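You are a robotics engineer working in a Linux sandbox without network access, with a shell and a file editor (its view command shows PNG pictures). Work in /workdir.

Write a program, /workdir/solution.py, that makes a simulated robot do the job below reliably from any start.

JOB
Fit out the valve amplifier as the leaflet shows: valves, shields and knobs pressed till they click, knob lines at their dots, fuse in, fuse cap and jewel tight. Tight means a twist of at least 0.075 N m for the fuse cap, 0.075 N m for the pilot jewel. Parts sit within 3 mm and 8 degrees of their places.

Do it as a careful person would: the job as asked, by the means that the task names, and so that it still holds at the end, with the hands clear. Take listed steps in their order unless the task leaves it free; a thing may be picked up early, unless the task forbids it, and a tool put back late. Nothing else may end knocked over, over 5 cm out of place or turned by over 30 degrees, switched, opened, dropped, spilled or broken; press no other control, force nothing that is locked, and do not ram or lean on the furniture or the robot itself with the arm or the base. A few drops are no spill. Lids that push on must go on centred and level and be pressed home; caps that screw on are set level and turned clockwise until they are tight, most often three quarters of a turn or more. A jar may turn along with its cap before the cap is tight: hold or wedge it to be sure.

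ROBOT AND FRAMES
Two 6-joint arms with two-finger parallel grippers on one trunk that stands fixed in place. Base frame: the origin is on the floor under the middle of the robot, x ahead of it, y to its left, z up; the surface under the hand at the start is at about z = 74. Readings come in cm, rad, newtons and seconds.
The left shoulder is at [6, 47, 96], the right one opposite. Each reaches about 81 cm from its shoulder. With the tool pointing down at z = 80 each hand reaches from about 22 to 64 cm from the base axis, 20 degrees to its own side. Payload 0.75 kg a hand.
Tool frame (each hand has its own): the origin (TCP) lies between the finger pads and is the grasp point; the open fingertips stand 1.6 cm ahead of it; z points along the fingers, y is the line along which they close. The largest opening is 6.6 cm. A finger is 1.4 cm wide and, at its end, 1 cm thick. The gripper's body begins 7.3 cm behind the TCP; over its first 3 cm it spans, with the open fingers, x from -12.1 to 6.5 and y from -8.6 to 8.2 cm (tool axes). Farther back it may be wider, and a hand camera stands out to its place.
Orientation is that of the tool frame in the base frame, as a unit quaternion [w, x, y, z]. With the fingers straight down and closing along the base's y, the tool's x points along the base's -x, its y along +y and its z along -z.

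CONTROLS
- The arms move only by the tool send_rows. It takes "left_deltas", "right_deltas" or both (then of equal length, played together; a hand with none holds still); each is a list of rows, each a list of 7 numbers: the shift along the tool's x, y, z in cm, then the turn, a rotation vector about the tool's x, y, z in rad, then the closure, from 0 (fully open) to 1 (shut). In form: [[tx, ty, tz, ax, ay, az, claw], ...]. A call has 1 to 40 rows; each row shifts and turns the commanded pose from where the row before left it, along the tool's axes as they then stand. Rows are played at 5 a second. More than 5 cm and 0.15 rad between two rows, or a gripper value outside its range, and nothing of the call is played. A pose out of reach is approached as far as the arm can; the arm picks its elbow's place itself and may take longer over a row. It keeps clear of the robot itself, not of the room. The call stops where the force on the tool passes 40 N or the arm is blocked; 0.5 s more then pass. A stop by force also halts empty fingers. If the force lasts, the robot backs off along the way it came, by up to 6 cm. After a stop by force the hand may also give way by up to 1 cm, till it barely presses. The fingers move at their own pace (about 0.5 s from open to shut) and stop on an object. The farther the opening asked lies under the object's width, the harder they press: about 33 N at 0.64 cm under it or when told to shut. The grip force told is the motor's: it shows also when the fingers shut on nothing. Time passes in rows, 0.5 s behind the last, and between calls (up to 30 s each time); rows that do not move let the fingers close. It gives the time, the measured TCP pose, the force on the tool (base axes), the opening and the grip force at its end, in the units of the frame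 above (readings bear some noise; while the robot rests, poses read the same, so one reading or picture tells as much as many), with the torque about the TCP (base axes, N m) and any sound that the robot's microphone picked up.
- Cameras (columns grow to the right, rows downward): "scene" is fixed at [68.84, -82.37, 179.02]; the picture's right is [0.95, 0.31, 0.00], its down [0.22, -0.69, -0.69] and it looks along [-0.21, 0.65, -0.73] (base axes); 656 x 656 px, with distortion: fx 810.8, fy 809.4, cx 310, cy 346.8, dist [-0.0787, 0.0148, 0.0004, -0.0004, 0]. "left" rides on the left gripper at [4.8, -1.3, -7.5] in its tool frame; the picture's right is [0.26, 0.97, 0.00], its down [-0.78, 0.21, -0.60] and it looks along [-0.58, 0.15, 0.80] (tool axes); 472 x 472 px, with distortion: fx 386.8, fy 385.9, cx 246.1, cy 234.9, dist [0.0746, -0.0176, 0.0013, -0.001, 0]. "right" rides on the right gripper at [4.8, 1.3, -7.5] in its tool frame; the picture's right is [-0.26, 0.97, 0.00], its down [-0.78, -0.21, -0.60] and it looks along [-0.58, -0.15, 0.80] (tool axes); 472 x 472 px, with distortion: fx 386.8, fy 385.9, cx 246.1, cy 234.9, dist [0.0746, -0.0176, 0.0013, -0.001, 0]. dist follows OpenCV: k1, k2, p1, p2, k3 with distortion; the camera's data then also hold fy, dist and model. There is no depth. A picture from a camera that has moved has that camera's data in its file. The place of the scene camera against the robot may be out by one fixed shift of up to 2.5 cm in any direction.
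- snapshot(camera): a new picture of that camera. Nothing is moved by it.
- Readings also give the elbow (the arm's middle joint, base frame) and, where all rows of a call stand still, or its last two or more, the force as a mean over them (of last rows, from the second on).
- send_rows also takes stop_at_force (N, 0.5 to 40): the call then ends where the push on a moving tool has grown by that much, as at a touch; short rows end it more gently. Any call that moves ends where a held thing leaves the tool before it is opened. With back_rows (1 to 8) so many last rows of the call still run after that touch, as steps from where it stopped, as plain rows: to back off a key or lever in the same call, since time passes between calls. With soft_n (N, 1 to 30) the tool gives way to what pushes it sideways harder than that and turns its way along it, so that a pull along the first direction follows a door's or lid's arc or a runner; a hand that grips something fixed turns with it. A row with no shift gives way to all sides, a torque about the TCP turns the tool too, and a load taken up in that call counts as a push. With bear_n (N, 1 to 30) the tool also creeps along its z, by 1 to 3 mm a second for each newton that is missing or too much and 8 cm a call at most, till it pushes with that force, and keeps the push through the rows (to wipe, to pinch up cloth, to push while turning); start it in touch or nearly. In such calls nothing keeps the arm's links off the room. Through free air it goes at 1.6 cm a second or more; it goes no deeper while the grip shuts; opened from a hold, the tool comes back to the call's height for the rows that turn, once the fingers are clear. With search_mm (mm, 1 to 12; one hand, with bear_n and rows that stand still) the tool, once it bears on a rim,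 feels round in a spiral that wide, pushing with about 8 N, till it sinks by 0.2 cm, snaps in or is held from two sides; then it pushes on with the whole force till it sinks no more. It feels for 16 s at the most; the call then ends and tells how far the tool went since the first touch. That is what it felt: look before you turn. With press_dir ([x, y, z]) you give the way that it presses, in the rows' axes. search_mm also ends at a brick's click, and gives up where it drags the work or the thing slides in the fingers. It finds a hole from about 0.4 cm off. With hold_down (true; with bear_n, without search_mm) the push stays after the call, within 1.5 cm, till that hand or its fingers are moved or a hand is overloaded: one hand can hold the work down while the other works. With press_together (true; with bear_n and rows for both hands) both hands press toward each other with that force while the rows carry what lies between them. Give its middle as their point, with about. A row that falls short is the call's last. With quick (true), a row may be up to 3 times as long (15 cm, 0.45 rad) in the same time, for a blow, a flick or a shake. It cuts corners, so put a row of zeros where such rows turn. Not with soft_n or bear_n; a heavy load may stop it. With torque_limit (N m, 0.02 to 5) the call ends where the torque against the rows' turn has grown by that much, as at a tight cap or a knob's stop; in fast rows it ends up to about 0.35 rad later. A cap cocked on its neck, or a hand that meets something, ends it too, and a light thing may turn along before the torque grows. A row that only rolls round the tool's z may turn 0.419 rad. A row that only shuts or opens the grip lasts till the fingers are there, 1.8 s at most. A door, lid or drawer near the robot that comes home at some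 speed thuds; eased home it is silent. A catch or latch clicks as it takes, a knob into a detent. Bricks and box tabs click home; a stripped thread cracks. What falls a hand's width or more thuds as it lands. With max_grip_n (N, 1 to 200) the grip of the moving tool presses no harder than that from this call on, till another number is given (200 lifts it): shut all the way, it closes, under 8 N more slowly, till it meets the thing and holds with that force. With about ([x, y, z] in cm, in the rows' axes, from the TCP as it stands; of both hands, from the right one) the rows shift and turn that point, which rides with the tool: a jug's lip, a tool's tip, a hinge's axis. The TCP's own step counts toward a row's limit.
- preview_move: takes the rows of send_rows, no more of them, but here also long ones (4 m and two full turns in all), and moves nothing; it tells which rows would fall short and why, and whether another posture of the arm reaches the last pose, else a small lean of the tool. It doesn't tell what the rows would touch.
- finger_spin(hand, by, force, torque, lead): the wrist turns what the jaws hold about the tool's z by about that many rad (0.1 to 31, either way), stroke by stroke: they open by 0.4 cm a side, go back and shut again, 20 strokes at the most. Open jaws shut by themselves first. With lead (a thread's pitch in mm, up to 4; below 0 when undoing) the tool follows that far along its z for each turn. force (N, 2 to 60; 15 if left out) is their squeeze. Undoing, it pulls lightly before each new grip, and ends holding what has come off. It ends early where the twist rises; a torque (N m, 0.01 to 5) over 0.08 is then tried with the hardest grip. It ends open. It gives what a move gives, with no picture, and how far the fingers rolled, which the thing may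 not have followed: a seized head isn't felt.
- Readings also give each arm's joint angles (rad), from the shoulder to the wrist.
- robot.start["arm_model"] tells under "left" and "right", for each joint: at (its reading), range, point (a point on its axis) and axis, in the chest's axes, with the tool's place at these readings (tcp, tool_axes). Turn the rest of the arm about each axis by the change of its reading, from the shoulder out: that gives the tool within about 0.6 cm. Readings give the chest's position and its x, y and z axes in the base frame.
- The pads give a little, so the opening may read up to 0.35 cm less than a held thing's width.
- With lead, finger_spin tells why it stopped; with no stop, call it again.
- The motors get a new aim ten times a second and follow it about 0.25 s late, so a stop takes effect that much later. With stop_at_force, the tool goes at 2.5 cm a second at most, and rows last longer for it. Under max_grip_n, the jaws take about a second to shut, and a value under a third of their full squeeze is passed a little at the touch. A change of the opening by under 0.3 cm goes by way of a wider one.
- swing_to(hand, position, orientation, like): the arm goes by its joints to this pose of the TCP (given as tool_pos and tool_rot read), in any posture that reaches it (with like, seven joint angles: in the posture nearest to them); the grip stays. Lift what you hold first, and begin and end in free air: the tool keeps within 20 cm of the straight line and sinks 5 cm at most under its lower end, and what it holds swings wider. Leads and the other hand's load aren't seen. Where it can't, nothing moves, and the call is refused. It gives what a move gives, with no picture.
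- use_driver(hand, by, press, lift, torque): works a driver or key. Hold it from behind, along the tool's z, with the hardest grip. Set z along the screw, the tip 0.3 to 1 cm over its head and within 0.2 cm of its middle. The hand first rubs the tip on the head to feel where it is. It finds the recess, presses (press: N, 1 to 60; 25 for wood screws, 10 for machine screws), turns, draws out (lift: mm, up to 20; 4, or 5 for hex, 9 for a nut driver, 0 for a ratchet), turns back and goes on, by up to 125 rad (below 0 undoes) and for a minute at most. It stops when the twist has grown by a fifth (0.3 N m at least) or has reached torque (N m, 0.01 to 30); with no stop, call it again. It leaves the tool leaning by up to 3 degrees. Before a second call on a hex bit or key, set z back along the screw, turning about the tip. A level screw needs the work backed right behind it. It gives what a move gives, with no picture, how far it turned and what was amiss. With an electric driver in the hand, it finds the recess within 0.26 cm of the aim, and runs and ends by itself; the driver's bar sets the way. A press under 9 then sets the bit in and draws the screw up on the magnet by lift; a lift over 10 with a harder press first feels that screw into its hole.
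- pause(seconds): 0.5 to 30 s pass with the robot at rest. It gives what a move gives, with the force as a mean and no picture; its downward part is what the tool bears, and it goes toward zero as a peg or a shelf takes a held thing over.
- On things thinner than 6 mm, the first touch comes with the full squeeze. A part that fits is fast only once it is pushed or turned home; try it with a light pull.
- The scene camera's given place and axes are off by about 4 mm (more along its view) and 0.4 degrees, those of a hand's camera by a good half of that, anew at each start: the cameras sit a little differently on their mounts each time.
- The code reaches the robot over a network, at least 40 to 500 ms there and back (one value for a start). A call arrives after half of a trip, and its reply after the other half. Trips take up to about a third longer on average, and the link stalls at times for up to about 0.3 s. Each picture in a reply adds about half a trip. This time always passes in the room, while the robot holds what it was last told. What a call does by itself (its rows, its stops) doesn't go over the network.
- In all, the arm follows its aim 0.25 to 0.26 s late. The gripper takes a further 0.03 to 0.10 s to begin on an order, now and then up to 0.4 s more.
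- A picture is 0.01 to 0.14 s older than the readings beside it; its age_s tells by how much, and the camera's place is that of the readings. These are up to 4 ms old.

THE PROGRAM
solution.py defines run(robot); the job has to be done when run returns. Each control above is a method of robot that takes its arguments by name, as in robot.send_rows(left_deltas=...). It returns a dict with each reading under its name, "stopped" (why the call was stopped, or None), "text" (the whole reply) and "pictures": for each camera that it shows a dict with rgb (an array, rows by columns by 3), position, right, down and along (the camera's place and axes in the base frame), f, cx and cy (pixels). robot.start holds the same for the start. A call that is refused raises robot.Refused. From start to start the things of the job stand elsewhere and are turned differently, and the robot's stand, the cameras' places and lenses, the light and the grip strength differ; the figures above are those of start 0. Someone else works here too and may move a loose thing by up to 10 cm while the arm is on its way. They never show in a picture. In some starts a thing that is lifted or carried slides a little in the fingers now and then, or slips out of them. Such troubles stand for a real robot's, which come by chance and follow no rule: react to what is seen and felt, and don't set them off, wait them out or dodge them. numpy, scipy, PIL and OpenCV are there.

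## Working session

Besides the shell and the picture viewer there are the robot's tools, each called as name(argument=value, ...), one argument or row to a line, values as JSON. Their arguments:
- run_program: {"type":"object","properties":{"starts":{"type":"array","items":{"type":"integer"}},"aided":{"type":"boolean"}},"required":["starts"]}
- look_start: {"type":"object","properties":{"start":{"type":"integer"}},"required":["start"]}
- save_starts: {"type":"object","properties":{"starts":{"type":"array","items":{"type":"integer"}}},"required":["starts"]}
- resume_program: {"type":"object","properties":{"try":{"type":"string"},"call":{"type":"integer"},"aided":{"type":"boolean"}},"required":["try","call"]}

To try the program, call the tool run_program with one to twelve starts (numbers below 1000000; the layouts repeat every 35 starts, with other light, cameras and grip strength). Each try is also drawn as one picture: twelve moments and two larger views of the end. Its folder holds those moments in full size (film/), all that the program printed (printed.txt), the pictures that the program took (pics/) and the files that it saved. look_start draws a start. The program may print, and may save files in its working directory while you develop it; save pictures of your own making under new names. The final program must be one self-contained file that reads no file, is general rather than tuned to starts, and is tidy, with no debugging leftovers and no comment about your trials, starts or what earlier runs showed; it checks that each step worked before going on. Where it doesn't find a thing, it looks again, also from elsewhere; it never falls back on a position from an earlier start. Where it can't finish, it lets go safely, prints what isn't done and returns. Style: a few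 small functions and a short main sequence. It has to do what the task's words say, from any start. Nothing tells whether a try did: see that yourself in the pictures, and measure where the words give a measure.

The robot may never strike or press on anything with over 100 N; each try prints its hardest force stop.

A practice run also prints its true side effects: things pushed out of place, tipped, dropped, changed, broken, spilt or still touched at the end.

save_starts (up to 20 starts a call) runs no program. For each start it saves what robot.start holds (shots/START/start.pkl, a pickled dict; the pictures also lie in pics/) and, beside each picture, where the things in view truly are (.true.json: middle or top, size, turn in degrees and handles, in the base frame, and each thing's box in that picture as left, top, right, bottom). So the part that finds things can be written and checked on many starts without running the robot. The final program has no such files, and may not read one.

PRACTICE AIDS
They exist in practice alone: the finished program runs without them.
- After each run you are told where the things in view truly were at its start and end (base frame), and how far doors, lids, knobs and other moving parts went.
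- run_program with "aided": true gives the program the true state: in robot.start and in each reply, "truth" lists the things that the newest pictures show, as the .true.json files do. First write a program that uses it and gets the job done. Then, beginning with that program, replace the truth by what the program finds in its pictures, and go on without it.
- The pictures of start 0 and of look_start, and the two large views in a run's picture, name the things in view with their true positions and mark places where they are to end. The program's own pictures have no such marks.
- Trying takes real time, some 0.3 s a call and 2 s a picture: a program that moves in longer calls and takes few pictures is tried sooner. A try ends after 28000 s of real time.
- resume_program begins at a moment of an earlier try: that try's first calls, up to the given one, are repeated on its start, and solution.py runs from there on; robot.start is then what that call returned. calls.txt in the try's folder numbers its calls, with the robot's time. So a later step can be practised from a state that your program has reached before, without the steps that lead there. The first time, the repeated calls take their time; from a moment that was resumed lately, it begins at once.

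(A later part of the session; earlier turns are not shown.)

```bash
cd /workdir && cat t105.py; ls runs | tail -40; cat src/d_shape.py; cat src/j_hand.py
```

```text
import pickle,sys,numpy as np
for run in sys.argv[1:]:
    S=pickle.load(open(f'runs/{run}/sv.pkl','rb'));out=[]
    for a,b,c in zip(S,S[1:],S[2:]):
        if b['by'][:2]==['follow','stroke'] and a['by'][:2]==['grip','seize'] and b['part'] in('cap','jewel'):
            out.append((b['part'],b['T'][2]-c['T'][2]))
    for k in('cap','jewel'):
        o=[x[1] for x in out if x[0]==k];print(run[4:].ljust(8),k[:3],' '.join('%2d'%(100*x)+('|' if i==16 else '') for i,x in enumerate(o)))
051_start54
051_start56
051_start57
051_start58
051_start60
051_start61
051_start62
051_start65
051_start66
051_start67
051_start69
052_start54
053_start103
053_start71
053_start75
053_start77
053_start81
053_start84
053_start86
053_start88
053_start90
053_start94
053_start98
053_start99
054_start66
054_start77
054_start90
055_start107
055_start108
055_start112
055_start113
055_start115
055_start117
055_start120
055_start124
055_start125
055_start126
055_start131
055_start136
mock_1


# ---------------------------------------------------------------- round shapes and their edges in a picture

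def dome(radius, start, top):
    return [(radius * np.cos(a), start + (top - start) * np.sin(a)) for a in np.arange(0, 90, 18) * DEG] + [(0, top)]


class Shape:
    """A body of revolution: (radius, height) corners from foot to top, rings that mark it, a core seen through it."""

    def __init__(self, profile, rings=(), core=(0, 0, 0)):
        self.profile = corner = np.array(profile, float)
        self.radius, self.height = corner.max(0)
        along = np.diff(corner, axis=0)
        length = norm(along, axis=1)
        along /= length[:, None]
        normal, spacing = along[:, ::-1] * [1, -1], min(0.4, 0.12 + self.height / 20, self.radius / 2)
        self.sides = np.array([[*(corner[i] + along[i] * length[i] * (k + 0.5) / n), *normal[i]]
                               for i in range(len(along)) if normal[i, 0] > 0.2
                               for n in [max(1, round(length[i] / spacing))] for k in range(n)]
                              + [[core[0], h, 1, 0] for h in np.arange(*core[1:], spacing)])
        rims = [(*corner[i + 1], *normal[i], *normal[i + 1]) for i in range(len(along) - 1)]
        rims += [(*ring, *ring[2:]) for ring in rings]
        self.rims = np.array([[*rim, 2 * np.pi * (k + 0.5) / n, i >= len(along) - 1] for i, rim in enumerate(rims)
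                              for n in [round(2 * np.pi * rim[0] / spacing) + 3] for k in range(n)])
        self.levels = np.linspace(0, self.height, 80)
        self.girth = np.array([max(np.interp(h, b[:, 1], b[:, 0]) for b in (corner[i:i + 2] for i in range(len(along)))
                                   if b[0, 1] <= h <= b[1, 1]) for h in self.levels])
        self.thickness = 2 * self.radius_at(self.height / 2)

    def radius_at(self, height):
        return np.interp(height, self.levels, self.girth, -1, -1)

    def edges(self, pose, eye):
        """Points and directions of the edges that the shape at this pose shows to an eye."""
        ex, ey, up = place(inv(pose), [eye])[0]
        out = max(np.hypot(ex, ey), 1e-6)
        r, h, nr, nh = self.sides.T
        cos = (r - nh * (up - h) / nr) / out
        end_on = (nh == 0) & (out ** 2 < r ** 2 + (0.17 * (up - h)) ** 2)
        r, h, nr, nh, cos = (np.tile(v[(abs(cos) < 0.95) & ~end_on], 2) for v in (r, h, nr, nh, cos))
        sin = np.sqrt(1 - cos ** 2) * np.repeat([1, -1], len(cos) // 2)
        points, ways = np.c_[r * cos, r * sin, h], np.c_[-nh * cos, -nh * sin, nr]
        r, h, ar, ah, br, bh, angle, mark = self.rims.T
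        cos, sin = np.cos(angle), np.sin(angle)
        below, above = (a * (out * cos - r) + b * (up - h) > 0 for a, b in ((ar, ah), (br, bh)))
        sharp, convex = (ar * br + ah * bh < 0.8) | (mark > 0), ar * bh - ah * br > 0
        seen = (below & above & sharp) | ((below != above) & convex)
        points = np.r_[points, np.c_[r * cos, r * sin, h][seen]]
        ways = np.r_[ways, np.c_[-sin, cos, 0 * r][seen]]
        rays = [out, 0, up] - points
        probes = points + rays / norm(rays, axis=1)[:, None] * np.geomspace(0.15, 6, 10)[:, None, None]
        seen = (np.hypot(probes[..., 0], probes[..., 1]) > self.radius_at(probes[..., 2]) - 0.04).all(0)
        seen |= np.hypot(*points.T[:2]) < self.radius_at(points[:, 2]) - 0.2 - 9 * (ways[:, 2] < 1)
        frame = pose @ turn('z', np.arctan2(ey, ex))
        return place(frame, points[seen]), ways[seen] @ frame[:3, :3].T


def big_valve(top):
    return Shape([(0, 0), (0.9, 0), (0.97, 0.3), (0.97, 1.1), (1.6, 1.1), (1.6, 3.1), (1.48, 3.15),
                  *dome(1.48, top - 1.3, top)], core=(0.93, 4.2, top - 2.3))


SHAPES = {
    'rectifier': big_valve(9.3),
    'power': big_valve(7.9),
    'preamp': Shape([(0, 0), (0.62, 0), (0.62, 0.7), (1.05, 0.7), *dome(1.05, 4.6, 5.5)], core=(0.67, 1.9, 3.6)),
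    'shield': Shape([(0, 0), (1.3, 0), (1.3, 6.2), (0, 6.2)], [(0.7, 6.2, 0, 1)]),
    'fuse': Shape([(0, 0), (0.3, 0), (0.3, 3.2), (0, 3.2)], [(0.3, 0.6, 1, 0), (0.3, 2.6, 1, 0)]),
    'cap': Shape([(0, 0), (1.03, 0), (1.03, 2.05), (0.927, 2.22), (0, 2.22)], [(0.62, 0, 0, -1)]),
    'jewel': Shape([(0, 0), (1.04, 0), (1.04, 1.38), (0.76, 1.38), (0.76, 1.62), (0.39, 2.12), (0, 2.12)]),
    'knob': Shape([(0, 0), (1.3, 0), (1.3, 0.3), (1.0, 0.3), (1.0, 1.7), (0, 1.7)], [(0.3, 0, 0, -1)]),
}


RACK_TOP, RACK_HALF = 75.6, (8.5, 14.4)
LEAFLET_FACE, LEAFLET_HALF = turn('x', 61 * DEG) @ shift(21, 15.2), (21, 15.2)


# ---------------------------------------------------------------- picking up and setting down

def lose(world, part, where):
    world.parts.remove(part)
    world.lost_at = where


def doubt(world, part):
    """Drop a loose part that isn't as it was thought to be; the big valves are then all told apart anew."""
    world.ghosts = world.ghosts[-3:] + [part]
    for other in world.loose('power') * (part.kind == 'rectifier'):
        world.parts.remove(other)
    lose(world, part, part.middle)
    raise Trouble(f'the {part.kind} is not where it was thought to be')


def right_kind(world, part, views):
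    """False for a supposed rectifier that looks much more like a power valve."""
    if part.kind != 'rectifier':
        return True
    fits = as_either_valve(world, part, views)
    LOG('kind %.2f' % (fits['rectifier'][0] - fits['power'][0]))  #DBG
    return fits['rectifier'][0] > fits['power'][0] - (0.16 if len(views) > 2 else 0.05)


def locate(world, arm, part):
    """Look closely at a loose part from several sides and bring its pose up to date; tells how far it was off."""
    before, views = part.pose, []
    for enough, tilt in ((0.27, 27 * DEG), (0.2, 45 * DEG)):
        for _ in range(2):
            view = look_at(world, part.middle, 19, views, [arm.hand], tilt=tilt) or look_at(world, part.middle, 19, views)
            views += filter(None, [view])
        part.pose = before if len(views) > 2 else part.pose
        if views:
            follow_rack(world, views, part.middle)
            score, off = recapture(world, part, views, 2.0), apart(part.shape, part.pose, before)
            LOG('locate %.2f %.1f' % (score, off), miss(world, part))  #DBG
            if score > enough - 0.04 * (off < 0.4 and not world.failures) and right_kind(world, part, views):
                return off
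    part.pose = before
    doubt(world, part)


def sight(world, arm, part, tool):
    """Hover before a grasp and trim the part's pose by the hand's own picture; False if that doesn't show it there."""
    travel(world, arm, tool @ shift(z=-BACK), open_width(part))
    views, solids = [arm.look().moved(arm.pose @ arm.rig.eye(arm.hand))], world.solids(part)
    spread = [0.15, 0.15, 0.1, 0, 0, 0.05 * part.lying / part.shape.height ** 0.5]
    pose, score = fit(part.shape, part.pose, views, shift(*part.middle), spread, solids)
    shifts = grid(*[np.arange(-25, 26) * 0.1] * 2, [0])
    scores = scan(part.shape, [pose], shifts, views, solids)[0]
    lead = scores.max() - scores[norm(shifts, axis=1) < 0.35].max()
    LOG('sight %.2f lead %.2f' % (score, lead), ((pose - part.pose)[:3, 3] * 10).round(), miss(world, part, pose))  #DBG
    if score > 0.15 and lead < 0.08:
        part.pose = pose
    return part.pose is pose


def gripped(tool, pose):
    """The pose, in the tool frame, that a part takes as the fingers shut on it."""
    hold = inv(tool) @ pose
    foot, axis = hold[:3, 3], hold[:3, 2]
    touch = foot + axis * (axis @ (PAD[:3, 3] - foot))
    swing = step(np.r_[0, 0, 0, np.cross(axis, unit(axis * [1, 0, 1]))])
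    return shift(*touch * [1, 0, 1]) @ swing @ shift(*-touch) @ hold


def close_in(arm, tool):
    """Bring the open fingers about a part."""
    if arm.reach(tool) > 0.4:
        arm.line(tool @ shift(z=-BACK))
        raise Trouble('the hand did not get to its place')


def draw_nearer(world, arm):
    """Drag a lying valve that would drop out of the fingers toward the shoulder, as far as there is room, and leave it."""
    part, start, (far, bearing) = arm.part, arm.pose, np.meshgrid(np.arange(8.0), ANGLES)
    tools = shift(far * np.cos(bearing), far * np.sin(bearing), 0.1) @ start
    room = world.slack(tools, open_width(part), part, TABLE - 1, load_points(arm))
    free = np.minimum.accumulate((room >= min(0.4, room[0, 0] - 0.1)) & (strain(arm.joints(tools)) < np.inf) | (far == 0), 1)
    away = norm(tools[..., :3, 3] - shoulder(arm.hand), axis=-1) - np.minimum(room, 1.5)
    arm.line(tools[free][away[free].argmin()], 0.6)
    middle, axis = (arm.pose @ arm.hold @ shift(z=part.shape.height / 2))[:3, 3], (start @ arm.hold)[:3, 2]
    LOG('drag', (arm.pose - start)[:3, 3].round(1), arm.opening)  #DBG
    part.pose = shift(*middle[:2], *support(world, middle)) @ resting(part.kind, 90, np.arctan2(axis[1], axis[0]))
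    part.tries = 0
    let_go(arm)


def pick(world, arm, part, hold, liking=0.0):
    grasp = best_grasp(world, arm, part, part.pose, hold, liking=liking)
    if not sight(world, arm, part, part.pose @ grasp):
        if locate(world, arm, part) > 0.6:
            raise Trouble(f'the {part.kind} has moved')
        grasp = best_grasp(world, arm, part, part.pose, hold, liking=liking)
        sight(world, arm, part, part.pose @ grasp)
    close_in(arm, part.pose @ grasp)
    start = arm.pose  #DBG
    arm.grip(max_grip_n=200)
    LOG('grip', arm.opening, 'skew %d'%(np.arcsin((inv(start)@part.pose)[1,2])/DEG), (gap(part.pose @ grasp, start)[:3] * 10).round(), (gap(start, arm.pose)[:3] * 10).round())  #DBG
    arm.part, arm.hold, arm.views = part, gripped(arm.pose, part.pose), []
    if part.kind in BIG and part.lying and arm.opening > 2.5 and ((inv(hold) @ PAD)[2, 3] < 3 or not arm.holding):
        draw_nearer(world, arm)
        raise Trouble(f'the {part.kind} gave no firm hold where it lay')
    if not arm.holding:
        let_go(arm)
        raise Trouble(f'the fingers missed the {part.kind}')
    part.pose = None
    if not arm.line(shift(z=LIFT) @ arm.pose, 0.6):
        raise Trouble(f'the {part.kind} did not come up')
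    arm.look()


def let_go(arm):
    """Open the fingers and draw them back from their part."""
    arm.grip(open_width(arm.part, arm.part.seat))
    arm.part = None
    arm.line(arm.pose @ shift(z=-BACK))


def slip(poses, hold):
    """How unlikely it is that a part has slipped and swung in the fingers from one hold to others."""
    x, y, z = np.moveaxis((inv(poses) @ PAD - inv(hold) @ PAD)[..., :3, 3], -1, 0)
    swing = norm((poses - hold)[..., :3, 2], axis=-1)
    return 0.018 * np.log1p((x * x + y * y) / 0.2 ** 2 + (z / 0.35) ** 2 + (swing / 0.08) ** 2)


def measure_hold(arm):
    """Correct the hold by the last pictures, in which the part stays while all else moves; tells by how much."""
    if not arm.holding:
        raise Trouble(f'the {arm.part.kind} slipped out of the fingers')
    shape, before = arm.part.shape, arm.hold
    views = [view.moved(arm.rig.eye(arm.hand)) for view in arm.views + arm.views[-1:]]

    def shown(pose):
        """A pose that hides the part's fainter edges matches well too easily, so each counts by the edges it shows."""
        counts = [len(shape.edges(T, views[0].pose[:3, 3])[0]) for T in (pose, before)]
        return min(counts[0] / counts[1], 1.0)

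    swung = PAD @ turn('y', np.arange(-1.0, 1.01, min(0.1, 0.3 / shape.height))) @ inv(PAD) @ before
    shifts = grid(np.arange(-16, 17) * 0.1, [0], np.arange(-16, 17) * 0.1)
    poses = shift(*shifts.T) @ swung[:, None]
    x, y, z = np.moveaxis((inv(poses) @ PAD)[..., :3, 3], -1, 0)
    scores = scan(shape, swung, shifts, views) * [[shown(pose)] for pose in swung] - slip(poses, before)
    scores[(np.hypot(x, y) > 1.2) | (z < -0.5) | (z > shape.height + 0.7)] = -9
    found = [fit(shape, pose, views, PAD, [0.12, 0.1, 0.12, 0, 0.025, 0]) for pose in (before, *best_few(shape, poses, scores, 3))]
    merits = [(score - 0.1) * shown(pose) - 1.5 * slip(pose, before) for pose, score in found]
    merits[0] += 0.04
    arm.hold = found[np.argmax(merits)][0]
    LOG('hold %.2f/%.2f' % (found[np.argmax(merits)][1], found[0][1]), (gap(PAD, arm.hold@inv(before)@PAD) * [10, 10, 10, 57, 57, 57])[[0,2,4]].round(), miss(W.world, arm.part, arm.views[-1].pose @ inv(views[0].pose) @ arm.hold, True), 'L%d'%arm.views[-1].labels)  #DBG
    if arm.part.kind == 'knob':
        line, clear = max((knob_line(view, arm.hold) for view in views), key=lambda found: found[1])
        LOG('line %d %.2f' % (line / DEG, clear))  #DBG
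        arm.hold = arm.hold @ turn('z', line * (clear > 0.2))
    return max(apart(shape, arm.hold, before), 3 * norm(gap(before, arm.hold)[3:]))


def hover(world, arm, choose, height):
    """Carry the part above the pose that choose finds for its hold; gives the tool pose that takes it there."""
    for _ in range(4):
        pose = choose()
        top = way_out(world, arm, shift(z=height) @ pose @ inv(arm.hold), arm.opening)[-1]
        travel(world, arm, top)
        arm.look()
        if measure_hold(arm) < 0.6:
            go(world, arm, shift(z=height) @ pose @ inv(arm.hold))
            view = arm.look()
            if measure_hold(arm) < 0.6:
                return arm.pose @ arm.rig.eye(arm.hand) @ inv(view.pose) @ pose @ inv(arm.hold)
    raise Trouble(f'the {arm.part.kind} does not stay still in the fingers')


def lower(arm, tool, rim, gentle, firm):
    """Feel the way down to a pose, pushing gently at a rim that high above it and firmly once past that.

    Gives how far the foot of the held part ends from its place."""
    for _ in range(3):
        way = arm.miss(shift(z=rim) @ tool)
        if way[2] < -0.12:
            arm.nudge(np.maximum(way, -0.25))
    start, miss, force = arm.pose, -arm.miss(tool), 0.0
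    lead, top = arm.lag(arm.q, np.arange(6) == 1), miss[2]
    for _ in range(30):
        height = miss[2]
        q = arm.joints(shift(z=height - top - 0.25) @ start)
        moved = arm.send([q + lead + arm.push(np.maximum(force - 3 * Arm.SUPPLE, 0))])
        miss = -arm.miss(tool)
        LOG('  f', force, (miss * 10).round(1), 'F', np.round(arm.reply[arm.hand + '_contact_force']), arm.heard)  #DBG
        force += 3.0 * (height - miss[2] < 0.1)
        if not moved or arm.clicked or force > np.interp(rim - miss[2], [0.05, 0.3], [gentle, firm]) or (
                norm(miss[:2]) > 0.7 or miss[2] < -0.5):
            break
    arm.send([arm.q + lead])
    return miss


def set_down(world, arm, poses):
    """Put the held part down at the best of these poses, leaning if the hand has no room otherwise."""
    part, leans, chosen = arm.part, np.arange(-30, 31, 7.5) * DEG, []

    def choose():
        holds = PAD @ turn('y', leans) @ inv(PAD) @ arm.hold
        costs = np.array([grasp_costs(world, arm, part, pose, holds) for pose in poses])
        costs += (3 if part.kind in SQUAT else 40) * abs(leans)[:, None]
        if costs.min() == np.inf:
            raise Trouble(f'the hand finds no room to put down the {part.kind}')
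        spot, lean, yaw = np.unravel_index(costs.argmin(), costs.shape)
        chosen.append(poses[spot] @ YAWS[yaw])
        leaning = chosen[-1] @ inv(holds[lean]) @ arm.hold
        level, lowest = (place(T @ inv(arm.hold), load_points(arm))[:, 2].min() for T in (chosen[-1], leaning))
        LOG('down', place(inv(world.rack), chosen[-1][None, :3, 3])[0].round(), 'lean %d' % (leans[lean] / DEG))  #DBG
        return shift(z=level - lowest) @ leaning

    tool = hover(world, arm, choose, LIFT)
    arm.reach(shift(z=0.5) @ tool, 0.2)
    arm.heard = ''
    lower(arm, tool, 0.0, 3, 3)
    part.pose = shift(*(arm.pose @ arm.hold - chosen[-1])[:2, 3]) @ chosen[-1]
    let_go(arm)


def empty_hands(world):
    """Set down what a hand still holds, and note what has fallen out of one."""
    for arm in world.arms.values():
        arm.send([], 2)
        if arm.holding and not arm.part.seat:
            set_down(world, arm, relay_poses(world, arm.part))
        elif arm.part is not None:
            if not arm.part.seat:
                lose(world, arm.part, arm.pose[:3, 3])
            let_go(arm)
```

```bash
cd /workdir && export OMP_NUM_THREADS=1; for r in runs/051_* runs/053_* runs/055_*; do echo "== $r"; grep -aE "=====|take |twists|TROUBLE" $r/log.txt 2>/dev/null | awk '/===== 11 /{p=1} /===== 12 /{p=0} /===== 1[12] jewel/{p=2} p==2' | cut -c1-330; done 2>&1 | head -150; ls runs/055_start113
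```

```text
== runs/051_start39
[924 124s] ===== 11 jewel
[966 129s] take right 0 y90 4 [-0. -1.  0.]
[1085 130s] twists 59:6/0/-0 59:12/1/-0 59:0/1/0 59:-2/1/0 60:-1/1/-1 59:3/1/-0 59:0/1/-1 60:4/0/0 59:2/1/0 59:5/1/-2 59:0/1/-0 59:15/1/-1 59:3/0/-0 59:3/0/-0 59:0/0/0 59:3/0/-0 59:10/1/-1 29:26/1/0 29:25/1/-2 28:35/1/-0 29:21/1/-1 28:19/2/-1
== runs/051_start54
[939 145s] ===== 11 jewel
[979 150s] take right 0 y90 5 [-1.  0. -0.]
[1116 151s] twists 60:8/0/0 59:-8/1/-1 60:6/1/-0 60:3/0/-1 60:3/1/-2 59:1/1/-1 60:6/1/-1 60:8/0/-1 59:3/1/-0 60:-3/1/-1 59:7/1/-1 59:4/1/-1 59:-3/0/-0 60:-1/0/-1 60:0/1/-2 60:-2/1/-1 59:12/1/-1 29:-3/1/-0 29:8/1/-1 29:7/1/-1 30:5/1/-0 29:13/1/-1 29:12/1/-1 29:10/1/-2
== runs/051_start56
[989 131s] ===== 11 jewel
[1026 136s] take right 15 y105 5 [0. 1. 0.]
[1130 137s] twists 60:7/1/-1 59:0/1/-0 59:1/1/-0 59:3/1/-1 60:-1/1/-0 59:3/0/-1 59:7/1/-0 60:3/1/-1 59:8/0/-1 59:6/0/-0 59:2/1/-0 59:2/1/0 59:7/1/1 59:6/1/0 59:8/1/-1 59:7/0/-1 59:27/1/-1 29:18/1/-0 28:28/1/-1 28:27/0/-0 29:23/1/-0 28:26/1/-0
== runs/051_start57
[840 112s] ===== 11 jewel
[878 118s] take right 0 y90 4 [-0.  1.  0.]
[1007 119s] twists 59:0/2/1 60:3/1/1 60:9/1/-0 59:6/1/-1 59:13/1/0 60:3/1/-0 60:1/1/-1 59:3/1/1 59:4/1/-1 60:8/1/0 60:9/1/0 59:7/2/-2 60:8/1/0 59:9/1/1 59:8/1/1 60:4/1/1 59:13/1/0 28:29/0/0 28:32/1/-2 28:35/1/-1 29:23/1/-0 29:33/1/-2
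== runs/051_start58
[846 159s] ===== 11 jewel
[882 166s] take right 0 y90 4 [ 0. -1. -0.]
[999 167s] twists 59:6/1/-1 59:7/1/1 59:4/1/-1 60:1/0/0 60:0/1/-1 59:-2/2/-1 59:1/0/-0 59:-2/1/-1 59:6/1/0 59:-2/1/-1 60:6/0/-0 59:6/1/1 59:-2/1/-1 59:0/1/-1 59:4/1/-1 59:9/1/-1 58:31/0/-1 29:25/1/-1 29:29/2/-1 29:24/1/-1 29:22/1/-1 29:27/1/0
== runs/051_start60
[1080 131s] ===== 11 jewel
[1118 136s] take right 0 y90 4 [ 1.  0. -0.]
[1249 137s] twists 59:4/0/-0 59:4/0/0 59:1/1/-1 60:-4/1/-0 59:0/0/0 59:3/1/1 59:3/1/-1 59:-1/1/-1 59:-3/1/-0 59:3/1/1 59:0/1/0 59:0/1/-1 59:0/1/0 59:3/1/-0 59:6/2/0 59:0/1/-0 58:24/1/-0 29:11/1/1 29:18/3/3 29:16/0/-1 28:18/1/-1 28:24/1/-2
== runs/051_start61
[835 109s] ===== 11 jewel
[874 114s] TROUBLE the arm was stopped on its way
[949 139s] TROUBLE the jewel is not where it was thought to be
[1019 160s] TROUBLE the jewel is not where it was thought to be
[1112 180s] TROUBLE the arm was stopped on its way
[1116 181s] TROUBLE the arm was stopped on its way
[1195 198s] TROUBLE the jewel did not come up
[1199 199s] TROUBLE the arm was stopped on its way
[1281 216s] TROUBLE the arm was stopped on its way
[1349 233s] TROUBLE the jewel is not where it was thought to be
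[1416 249s] TROUBLE the jewel is not where it was thought to be
[1455 255s] TROUBLE no way was found to take the jewel to its seat
[1470 258s] TROUBLE no way was found to take the jewel to its seat
[1485 260s] TROUBLE no way was found to take the jewel to its seat
[1489 260s] TROUBLE the jewel is not where it was thought to be
== runs/051_start62
[822 114s] ===== 11 jewel
[875 120s] take right 0 y90 4 [ 0. -1.  0.]
[1004 122s] twists 59:9/1/0 60:0/1/-0 59:2/1/-1 59:5/1/-1 60:-1/2/-2 59:12/1/-1 60:6/1/-0 60:-4/1/-1 60:2/0/0 60:4/1/-1 60:8/2/-0 59:2/1/-1 60:0/0/-1 60:6/1/1 59:-1/2/-1 59:4/1/-1 58:22/1/-1 30:13/1/-1 30:8/1/-2 29:16/1/-2 29:26/1/-3 29:14/1/-1
== runs/051_start65
[793 104s] ===== 11 jewel
[832 108s] take right 0 y90 4 [0. 1. 0.]
[957 110s] twists 59:7/1/0 59:8/1/0 59:3/1/0 60:0/1/1 60:2/1/-1 60:8/1/1 60:5/1/-1 59:6/1/-1 60:6/1/1 59:8/1/0 59:9/1/-0 60:4/2/1 59:7/1/-2 60:7/1/-0 59:3/1/1 59:9/1/0 60:12/1/-0 28:28/1/1 28:19/1/-0 27:39/1/1 28:31/1/1 28:22/2/0
== runs/051_start66
[1044 225s] ===== 11 jewel
[1085 228s] take right 15 y90 5 [ 1. -0. -0.]
[1195 229s] twists 59:5/1/-0 59:5/1/0 59:1/0/-1 59:5/1/-1 59:1/0/0 59:10/1/0 58:1/1/-0 59:-3/0/0 58:8/1/0 59:2/1/0 59:6/2/-2 59:12/1/0 59:2/1/-0 59:1/0/-0 59:6/1/-1 59:10/1/0 58:17/1/-1 29:13/1/-1 28:13/1/-2 28:18/1/-1 29:15/1/-1 29:15/0/-1
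== runs/051_start67
[861 122s] ===== 11 jewel
[914 130s] take right 0 y90 5 [-1. -1. -0.]
[1057 131s] twists 59:7/1/1 60:-2/1/1 60:1/1/-0 60:0/1/-1 60:2/1/1 60:8/1/-1 60:-3/2/1 60:-4/1/0 60:1/1/-1 60:-1/2/2 60:3/1/0 60:-2/1/-1 60:1/1/1 60:2/1/1 60:2/1/-0 60:9/1/-1 59:19/1/-0 29:15/1/-2 29:25/1/-0 29:21/1/-2 29:22/0/-2 29:31/1/-1
== runs/051_start69
[861 142s] ===== 11 jewel
[895 149s] take right 7 y90 5 [-0. -1.  0.]
[1006 151s] twists 59:5/1/-1 59:10/1/-0 59:4/1/0 59:3/1/-2 59:0/1/-0 59:3/1/-2 59:0/1/-1 59:6/1/-1 59:3/1/-1 59:-1/1/0 59:15/0/-0 59:17/1/-1 59:-1/2/-2 59:11/1/-0 59:7/1/0 59:9/1/1 58:20/1/-0 29:17/1/-1 28:19/0/-1 29:19/1/-2 28:22/1/-2 29:19/2/-2
== runs/053_start103
[804 121s] ===== 11 jewel
[817 123s] TROUBLE the fingers missed the jewel
[831 127s] TROUBLE the jewel is not where it was thought to be
[898 133s] take right 0 y90 4 [ 1.  1. -0.]
[1029 135s] twists 60:-3/1/0 60:-2/1/-2 60:4/1/1 60:-4/1/-1 60:1/0/-0 60:0/1/-1 59:3/1/1 60:5/1/-1 59:-1/1/0 60:6/1/-0 59:1/1/0 60:3/1/-0 60:0/1/-2 60:5/1/-1 60:0/1/-1 59:4/1/-0 58:26/1/0 29:13/1/-2 30:9/1/-3 29:20/1/-1 29:24/1/-1 29:7/1/-1 29:10/1/-1
== runs/053_start71
[760 105s] ===== 11 jewel
[798 110s] take right 0 y90 4 [ 1. -0.  0.]
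[979 112s] twists 59:4/1/0 59:7/1/1 59:13/1/0 59:8/1/1 59:9/1/0 59:-1/1/1 60:6/1/0 59:9/1/0 59:0/1/1 59:9/2/1 59:8/0/-0 59:9/1/0 59:5/1/0 60:5/0/-1 59:5/1/0 59:9/1/-1 60:6/1/-0 28:17/1/1 29:9/1/-0 29:4/1/-1 29:7/1/-2 29:0/0/-1 29:11/1/-2 29:14/1/-2 29:-2/1/-0 29:13/1/-2 29:17/1/-1 29:7/1/-1 29:5/1/-2 29:9/1/-1 29:10/1/-2 29:16/1
[979 112s] TROUBLE the jewel does not come tight
[993 114s] take right 0 y165 2 [2. 0. 0.]
[1075 114s] twists 29:15/1/0 29:15/1/0 29:10/1/0 29:10/1/-0 29:12/1/-0 28:13/1/0 29:12/0/-0 29:3/2/0 29:10/1/0 29:23/1/-1 28:10/1/-0 28:8/1/-0 29:5/1/-1 28:14/1/-0 29:11/0/-0 29:13/1/0
[1075 114s] TROUBLE the jewel does not come tight
[1089 116s] take right 15 y30 9 [-0. -0.  0.]
[1149 116s] twists 29:2/1/-1 29:11/0/-0 29:7/1/-0 28:9/0/-1 29:10/0/-1 29:8/1/-0 29:15/1/-1 29:16/0/-0 29:9/0/-1 29:14/1/-1 29:11/0/-0 29:16/0/-1
== runs/053_start75
[875 142s] ===== 11 jewel
[928 147s] take right 0 y90 4 [ 0.  1. -0.]
[1073 149s] twists 59:-1/1/-1 60:1/1/-1 60:4/1/-1 60:4/1/-0 59:6/0/-0 59:-3/1/-1 60:6/1/-1 60:5/1/-1 59:2/0/0 60:3/1/-1 60:0/1/-0 59:0/1/-0 59:1/1/-1 60:7/2/-2 59:6/0/-0 59:2/1/-1 59:28/1/-1 29:22/0/-1 29:22/1/-2 28:22/1/-1 28:16/1/-2 29:21/1/-1 28:16/1/-1
== runs/053_start77
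== runs/053_start81
[966 144s] ===== 11 jewel
[1033 150s] take right 22 y90 6 [ 1.  0. -0.]
[1151 151s] twists 60:17/1/1 60:9/1/-1 59:12/1/-0 59:8/1/-0 60:15/0/-0 59:10/1/-1 59:9/1/-1 59:14/1/-1 59:10/1/0 59:8/1/-0 59:20/1/-1 59:14/0/-1 59:8/1/0 58:12/1/-0 59:11/1/-1 59:12/0/-0 58:25/1/-1 28:18/1/-1 28:20/1/-1 29:31/1/-1 28:18/0/-1 28:21/1/-1 28:28/0/-0
== runs/053_start84
[783 111s] ===== 11 jewel
[826 116s] take right 0 y90 4 [ 0. -0.  0.]
[947 117s] twists 59:8/1/0 59:-2/1/-1 59:4/1/1 60:5/0/-1 59:10/0/-0 59:6/1/-1 59:5/1/-1 60:0/1/-0 59:11/1/-0 59:1/1/-0 59:8/1/-1 60:10/1/-1 59:7/1/-1 60:6/1/1 59:8/2/-2 60:5/1/-1 59:19/1/-2 29:20/1/-2 29:14/1/-2 28:28/1/-1 29:27/1/-0 29:17/1/-1 29:17/1/-0
== runs/053_start86
[893 167s] ===== 11 jewel
[935 171s] take right 0 y90 5 [-0. -0.  0.]
[1059 173s] twists 59:3/1/-1 60:3/1/-0 60:0/1/-0 59:0/1/-0 60:3/1/-1 59:8/1/-1 59:1/1/0 59:0/0/-0 60:2/1/-1 59:6/1/-1 59:7/1/-1 59:8/1/-1 60:6/0/-0 60:-1/1/-0 60:6/1/-1 59:5/1/-1 59:7/1/1 28:34/1/1 28:30/1/-1 28:24/1/-0 28:33/1/1 28:31/1/-1 29:34/1/-0
== runs/053_start88
[939 143s] ===== 11 jewel
[980 148s] take right 0 y90 4 [-1. -0.  0.]
[1117 149s] twists 59:11/1/-0 59:9/2/-0 60:-3/2/1 60:0/1/1 60:6/1/1 59:11/1/1 59:5/0/0 60:5/1/-1 59:0/1/-1 59:1/1/-1 60:9/1/-0 59:1/1/1 59:0/1/0 59:5/2/1 59:8/1/-1 60:-1/1/-1 59:13/0/0 29:37/2/-1 28:28/1/-0 28:38/0/-0 28:36/1/0 29:34/1/-0 28:28/1/1
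== runs/053_start90
== runs/053_start94
[944 123s] ===== 11 jewel
[983 127s] take right 15 y75 4 [0. 1. 0.]
[1088 128s] twists 59:9/1/0 59:3/1/0 60:-4/1/0 59:4/1/0 59:10/1/0 59:3/1/-0 59:9/1/-0 59:4/0/-0 59:6/1/-0 59:6/1/0 59:5/1/-0 60:3/1/0 59:5/1/0 59:3/1/1 59:-6/1/-1 59:6/1/0 58:21/0/-1 29:7/1/-1 28:19/1/-1 29:13/0/-1 28:20/1/-2 29:12/1/-1 28:12/1/-1
== runs/053_start98
[904 131s] ===== 11 jewel
[946 136s] take right 0 y90 4 [0. 1. 0.]
[1098 137s] twists 59:-1/1/1 59:0/1/0 59:0/1/1 59:10/1/-1 59:-1/1/-0 59:6/1/-1 59:-1/2/-2 59:6/1/-1 59:7/1/-1 59:0/1/-0 59:6/1/-1 59:5/1/-2 60:0/2/-2 59:3/4/-4 59:6/1/1 60:0/1/-2 59:0/1/-1 28:30/2/-3 29:26/0/-4 28:15/1/-1 29:13/1/-1 28:25/1/-0 28:23/0/-2
== runs/053_start99
[1249 174s] ===== 11 jewel
[1302 179s] take right 0 y90 4 [-1.  0.  1.]
[1434 180s] twists 59:4/1/1 59:4/1/0 59:5/1/-0 60:5/1/1 59:6/1/-1 59:11/1/1 59:6/1/1 59:4/1/-1 59:5/0/-0 59:2/1/-1 60:4/1/1 59:1/1/-0 59:-1/1/1 60:-4/1/1 59:10/1/-1 59:3/0/-0 59:12/1/-0 29:15/0/-0 28:27/1/1 28:20/1/1 28:23/1/-1 29:12/1/-2 28:13/2/-2
== runs/055_start107
[748 93s] ===== 11 jewel
[785 98s] take right 0 y90 4 [ 0. -1.  0.]
[923 99s] twists 60:3/1/-0 60:0/1/1 60:3/1/0 60:0/2/1 60:3/1/1 60:3/1/-1 60:-3/1/-0 60:5/2/1 60:-1/0/-1 59:2/2/1 60:2/1/-1 60:3/1/-1 60:2/1/-0 60:0/1/0 60:12/1/-1 60:3/1/-1 59:21/2/1 58:30/1/-0 59:26/1/0 59:32/1/0 59:3/1/-0
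== runs/055_start108
[1002 132s] ===== 11 jewel
[1069 137s] take right 15 y90 5 [ 1.  0. -0.]
[1170 138s] twists 59:14/1/-1 59:-11/2/-2 59:4/1/-0 59:10/1/-0 59:9/1/-0 59:15/1/1 59:4/1/1 60:7/1/-1 59:11/1/-1 59:4/1/-0 59:6/1/-0 60:12/2/1 59:-1/1/-1 59:10/1/-1 59:13/1/0 60:-2/0/-0 58:34/0/-1 58:28/0/-1 58:36/1/-0 59:23/1/-1 58:28/1/-0
== runs/055_start112
[891 153s] ===== 11 jewel
[932 157s] take right 0 y90 4 [-0. -1. -0.]
[1060 158s] twists 60:6/1/0 60:12/1/-0 59:7/1/-1 60:1/0/-1 60:3/0/-0 60:9/1/-1 60:9/1/-0 60:2/1/-1 60:9/1/-0 60:8/1/-0 60:7/1/-0 60:4/0/-0 60:11/1/0 59:6/2/-2 59:2/1/-1 60:16/1/-0 58:21/1/0 59:18/0/-1 59:23/1/-2 59:24/0/-1 59:29/1/-0
== runs/055_start113
[941 102s] ===== 11 jewel
[1002 107s] take right 0 y90 5 [-1.  0. -0.]
[1103 107s] twists 60:1/1/0 60:-2/1/-0 60:-9/2/-1 60:-6/1/1 60:0/2/1 60:-3/1/-2 60:-6/1/1 60:-10/1/1 60:-3/0/-0 60:-5/1/1 60:1/1/1 60:0/1/-1 60:-8/1/-0 60:6/1/1 60:-1/1/0 60:-1/1/0 60:7/1/-0
[1103 107s] TROUBLE the fingers came off the jewel
[1117 108s] take right 0 y345 7 [ 1. -1.  0.]
[1130 108s] twists 59:9/1/-1
[1130 108s] TROUBLE the fingers came off the jewel
[1148 110s] take right 0 y15 15 [ 0. -0.  0.]
[1157 110s] TROUBLE the fingers came off the jewel
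[1171 111s] take right 15 y45 6 [ 0. -0.  0.]
[1186 111s] twists 59:13/1/-2 59:18/1/-1 58:18/0/-1
== runs/055_start115
[927 156s] ===== 11 jewel
[1022 161s] take right 0 y90 4 [ 0. -0.  1.]
[1158 162s] twists 59:4/1/-1 60:4/1/-1 59:1/1/-1 60:4/0/0 60:6/3/2 60:2/1/-0 59:3/1/-1 59:8/2/-2 59:3/1/0 59:3/2/2 59:-5/1/-1 59:5/1/0 60:6/1/-1 59:1/0/-0 59:7/0/-0 59:1/1/0 58:27/1/0 58:36/1/-0 59:25/1/-1 58:32/1/1 59:25/0/-1
== runs/055_start117
[1200 165s] ===== 11 jewel
[1242 169s] take right 0 y90 4 [-0.  1.  0.]
[1349 170s] twists 60:3/1/-0 59:19/1/1 59:7/1/-1 59:3/1/-0 60:6/1/-1 60:5/1/-0 60:3/1/-1 59:5/2/1 59:15/2/-1 60:-3/1/0 59:11/1/-0 60:5/0/-1 60:1/1/-1 60:3/1/-1 60:11/1/-1 59:-1/1/-1 59:20/1/-1
[1349 170s] TROUBLE the fingers came off the jewel
[1363 171s] take right 0 y150 3 [-1.  1.  0.]
[1368 171s] TROUBLE the fingers came off the jewel
[1382 172s] take right 0 y0 13 [-0. -0.  0.]
[1388 172s] TROUBLE the fingers came off the jewel
[1402 173s] take right 22 y45 6 [0. 0. 1.]
[1423 173s] twists 59:13/1/-1 58:29/1/-1 59:13/1/-0 59:15/1/-2
== runs/055_start120
calls.txt
film
film.png
log.txt
pics
pics0.pk
pics1.pk
pics2.pk
printed.txt
s.ck
s0.ck
s1.ck
s10.ck
s11.ck
s12.ck
s12x.ck
s13.ck
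s13x.ck
s14.ck
s14x.ck
s15.ck
s15x.ck
s16.ck
s16x.ck
s2.ck
s3.ck
s4.ck
s5.ck
s6.ck
s7.ck
s8.ck
s9.ck
solution.py
start.pkl
sv.pkl
truth.pkl
```

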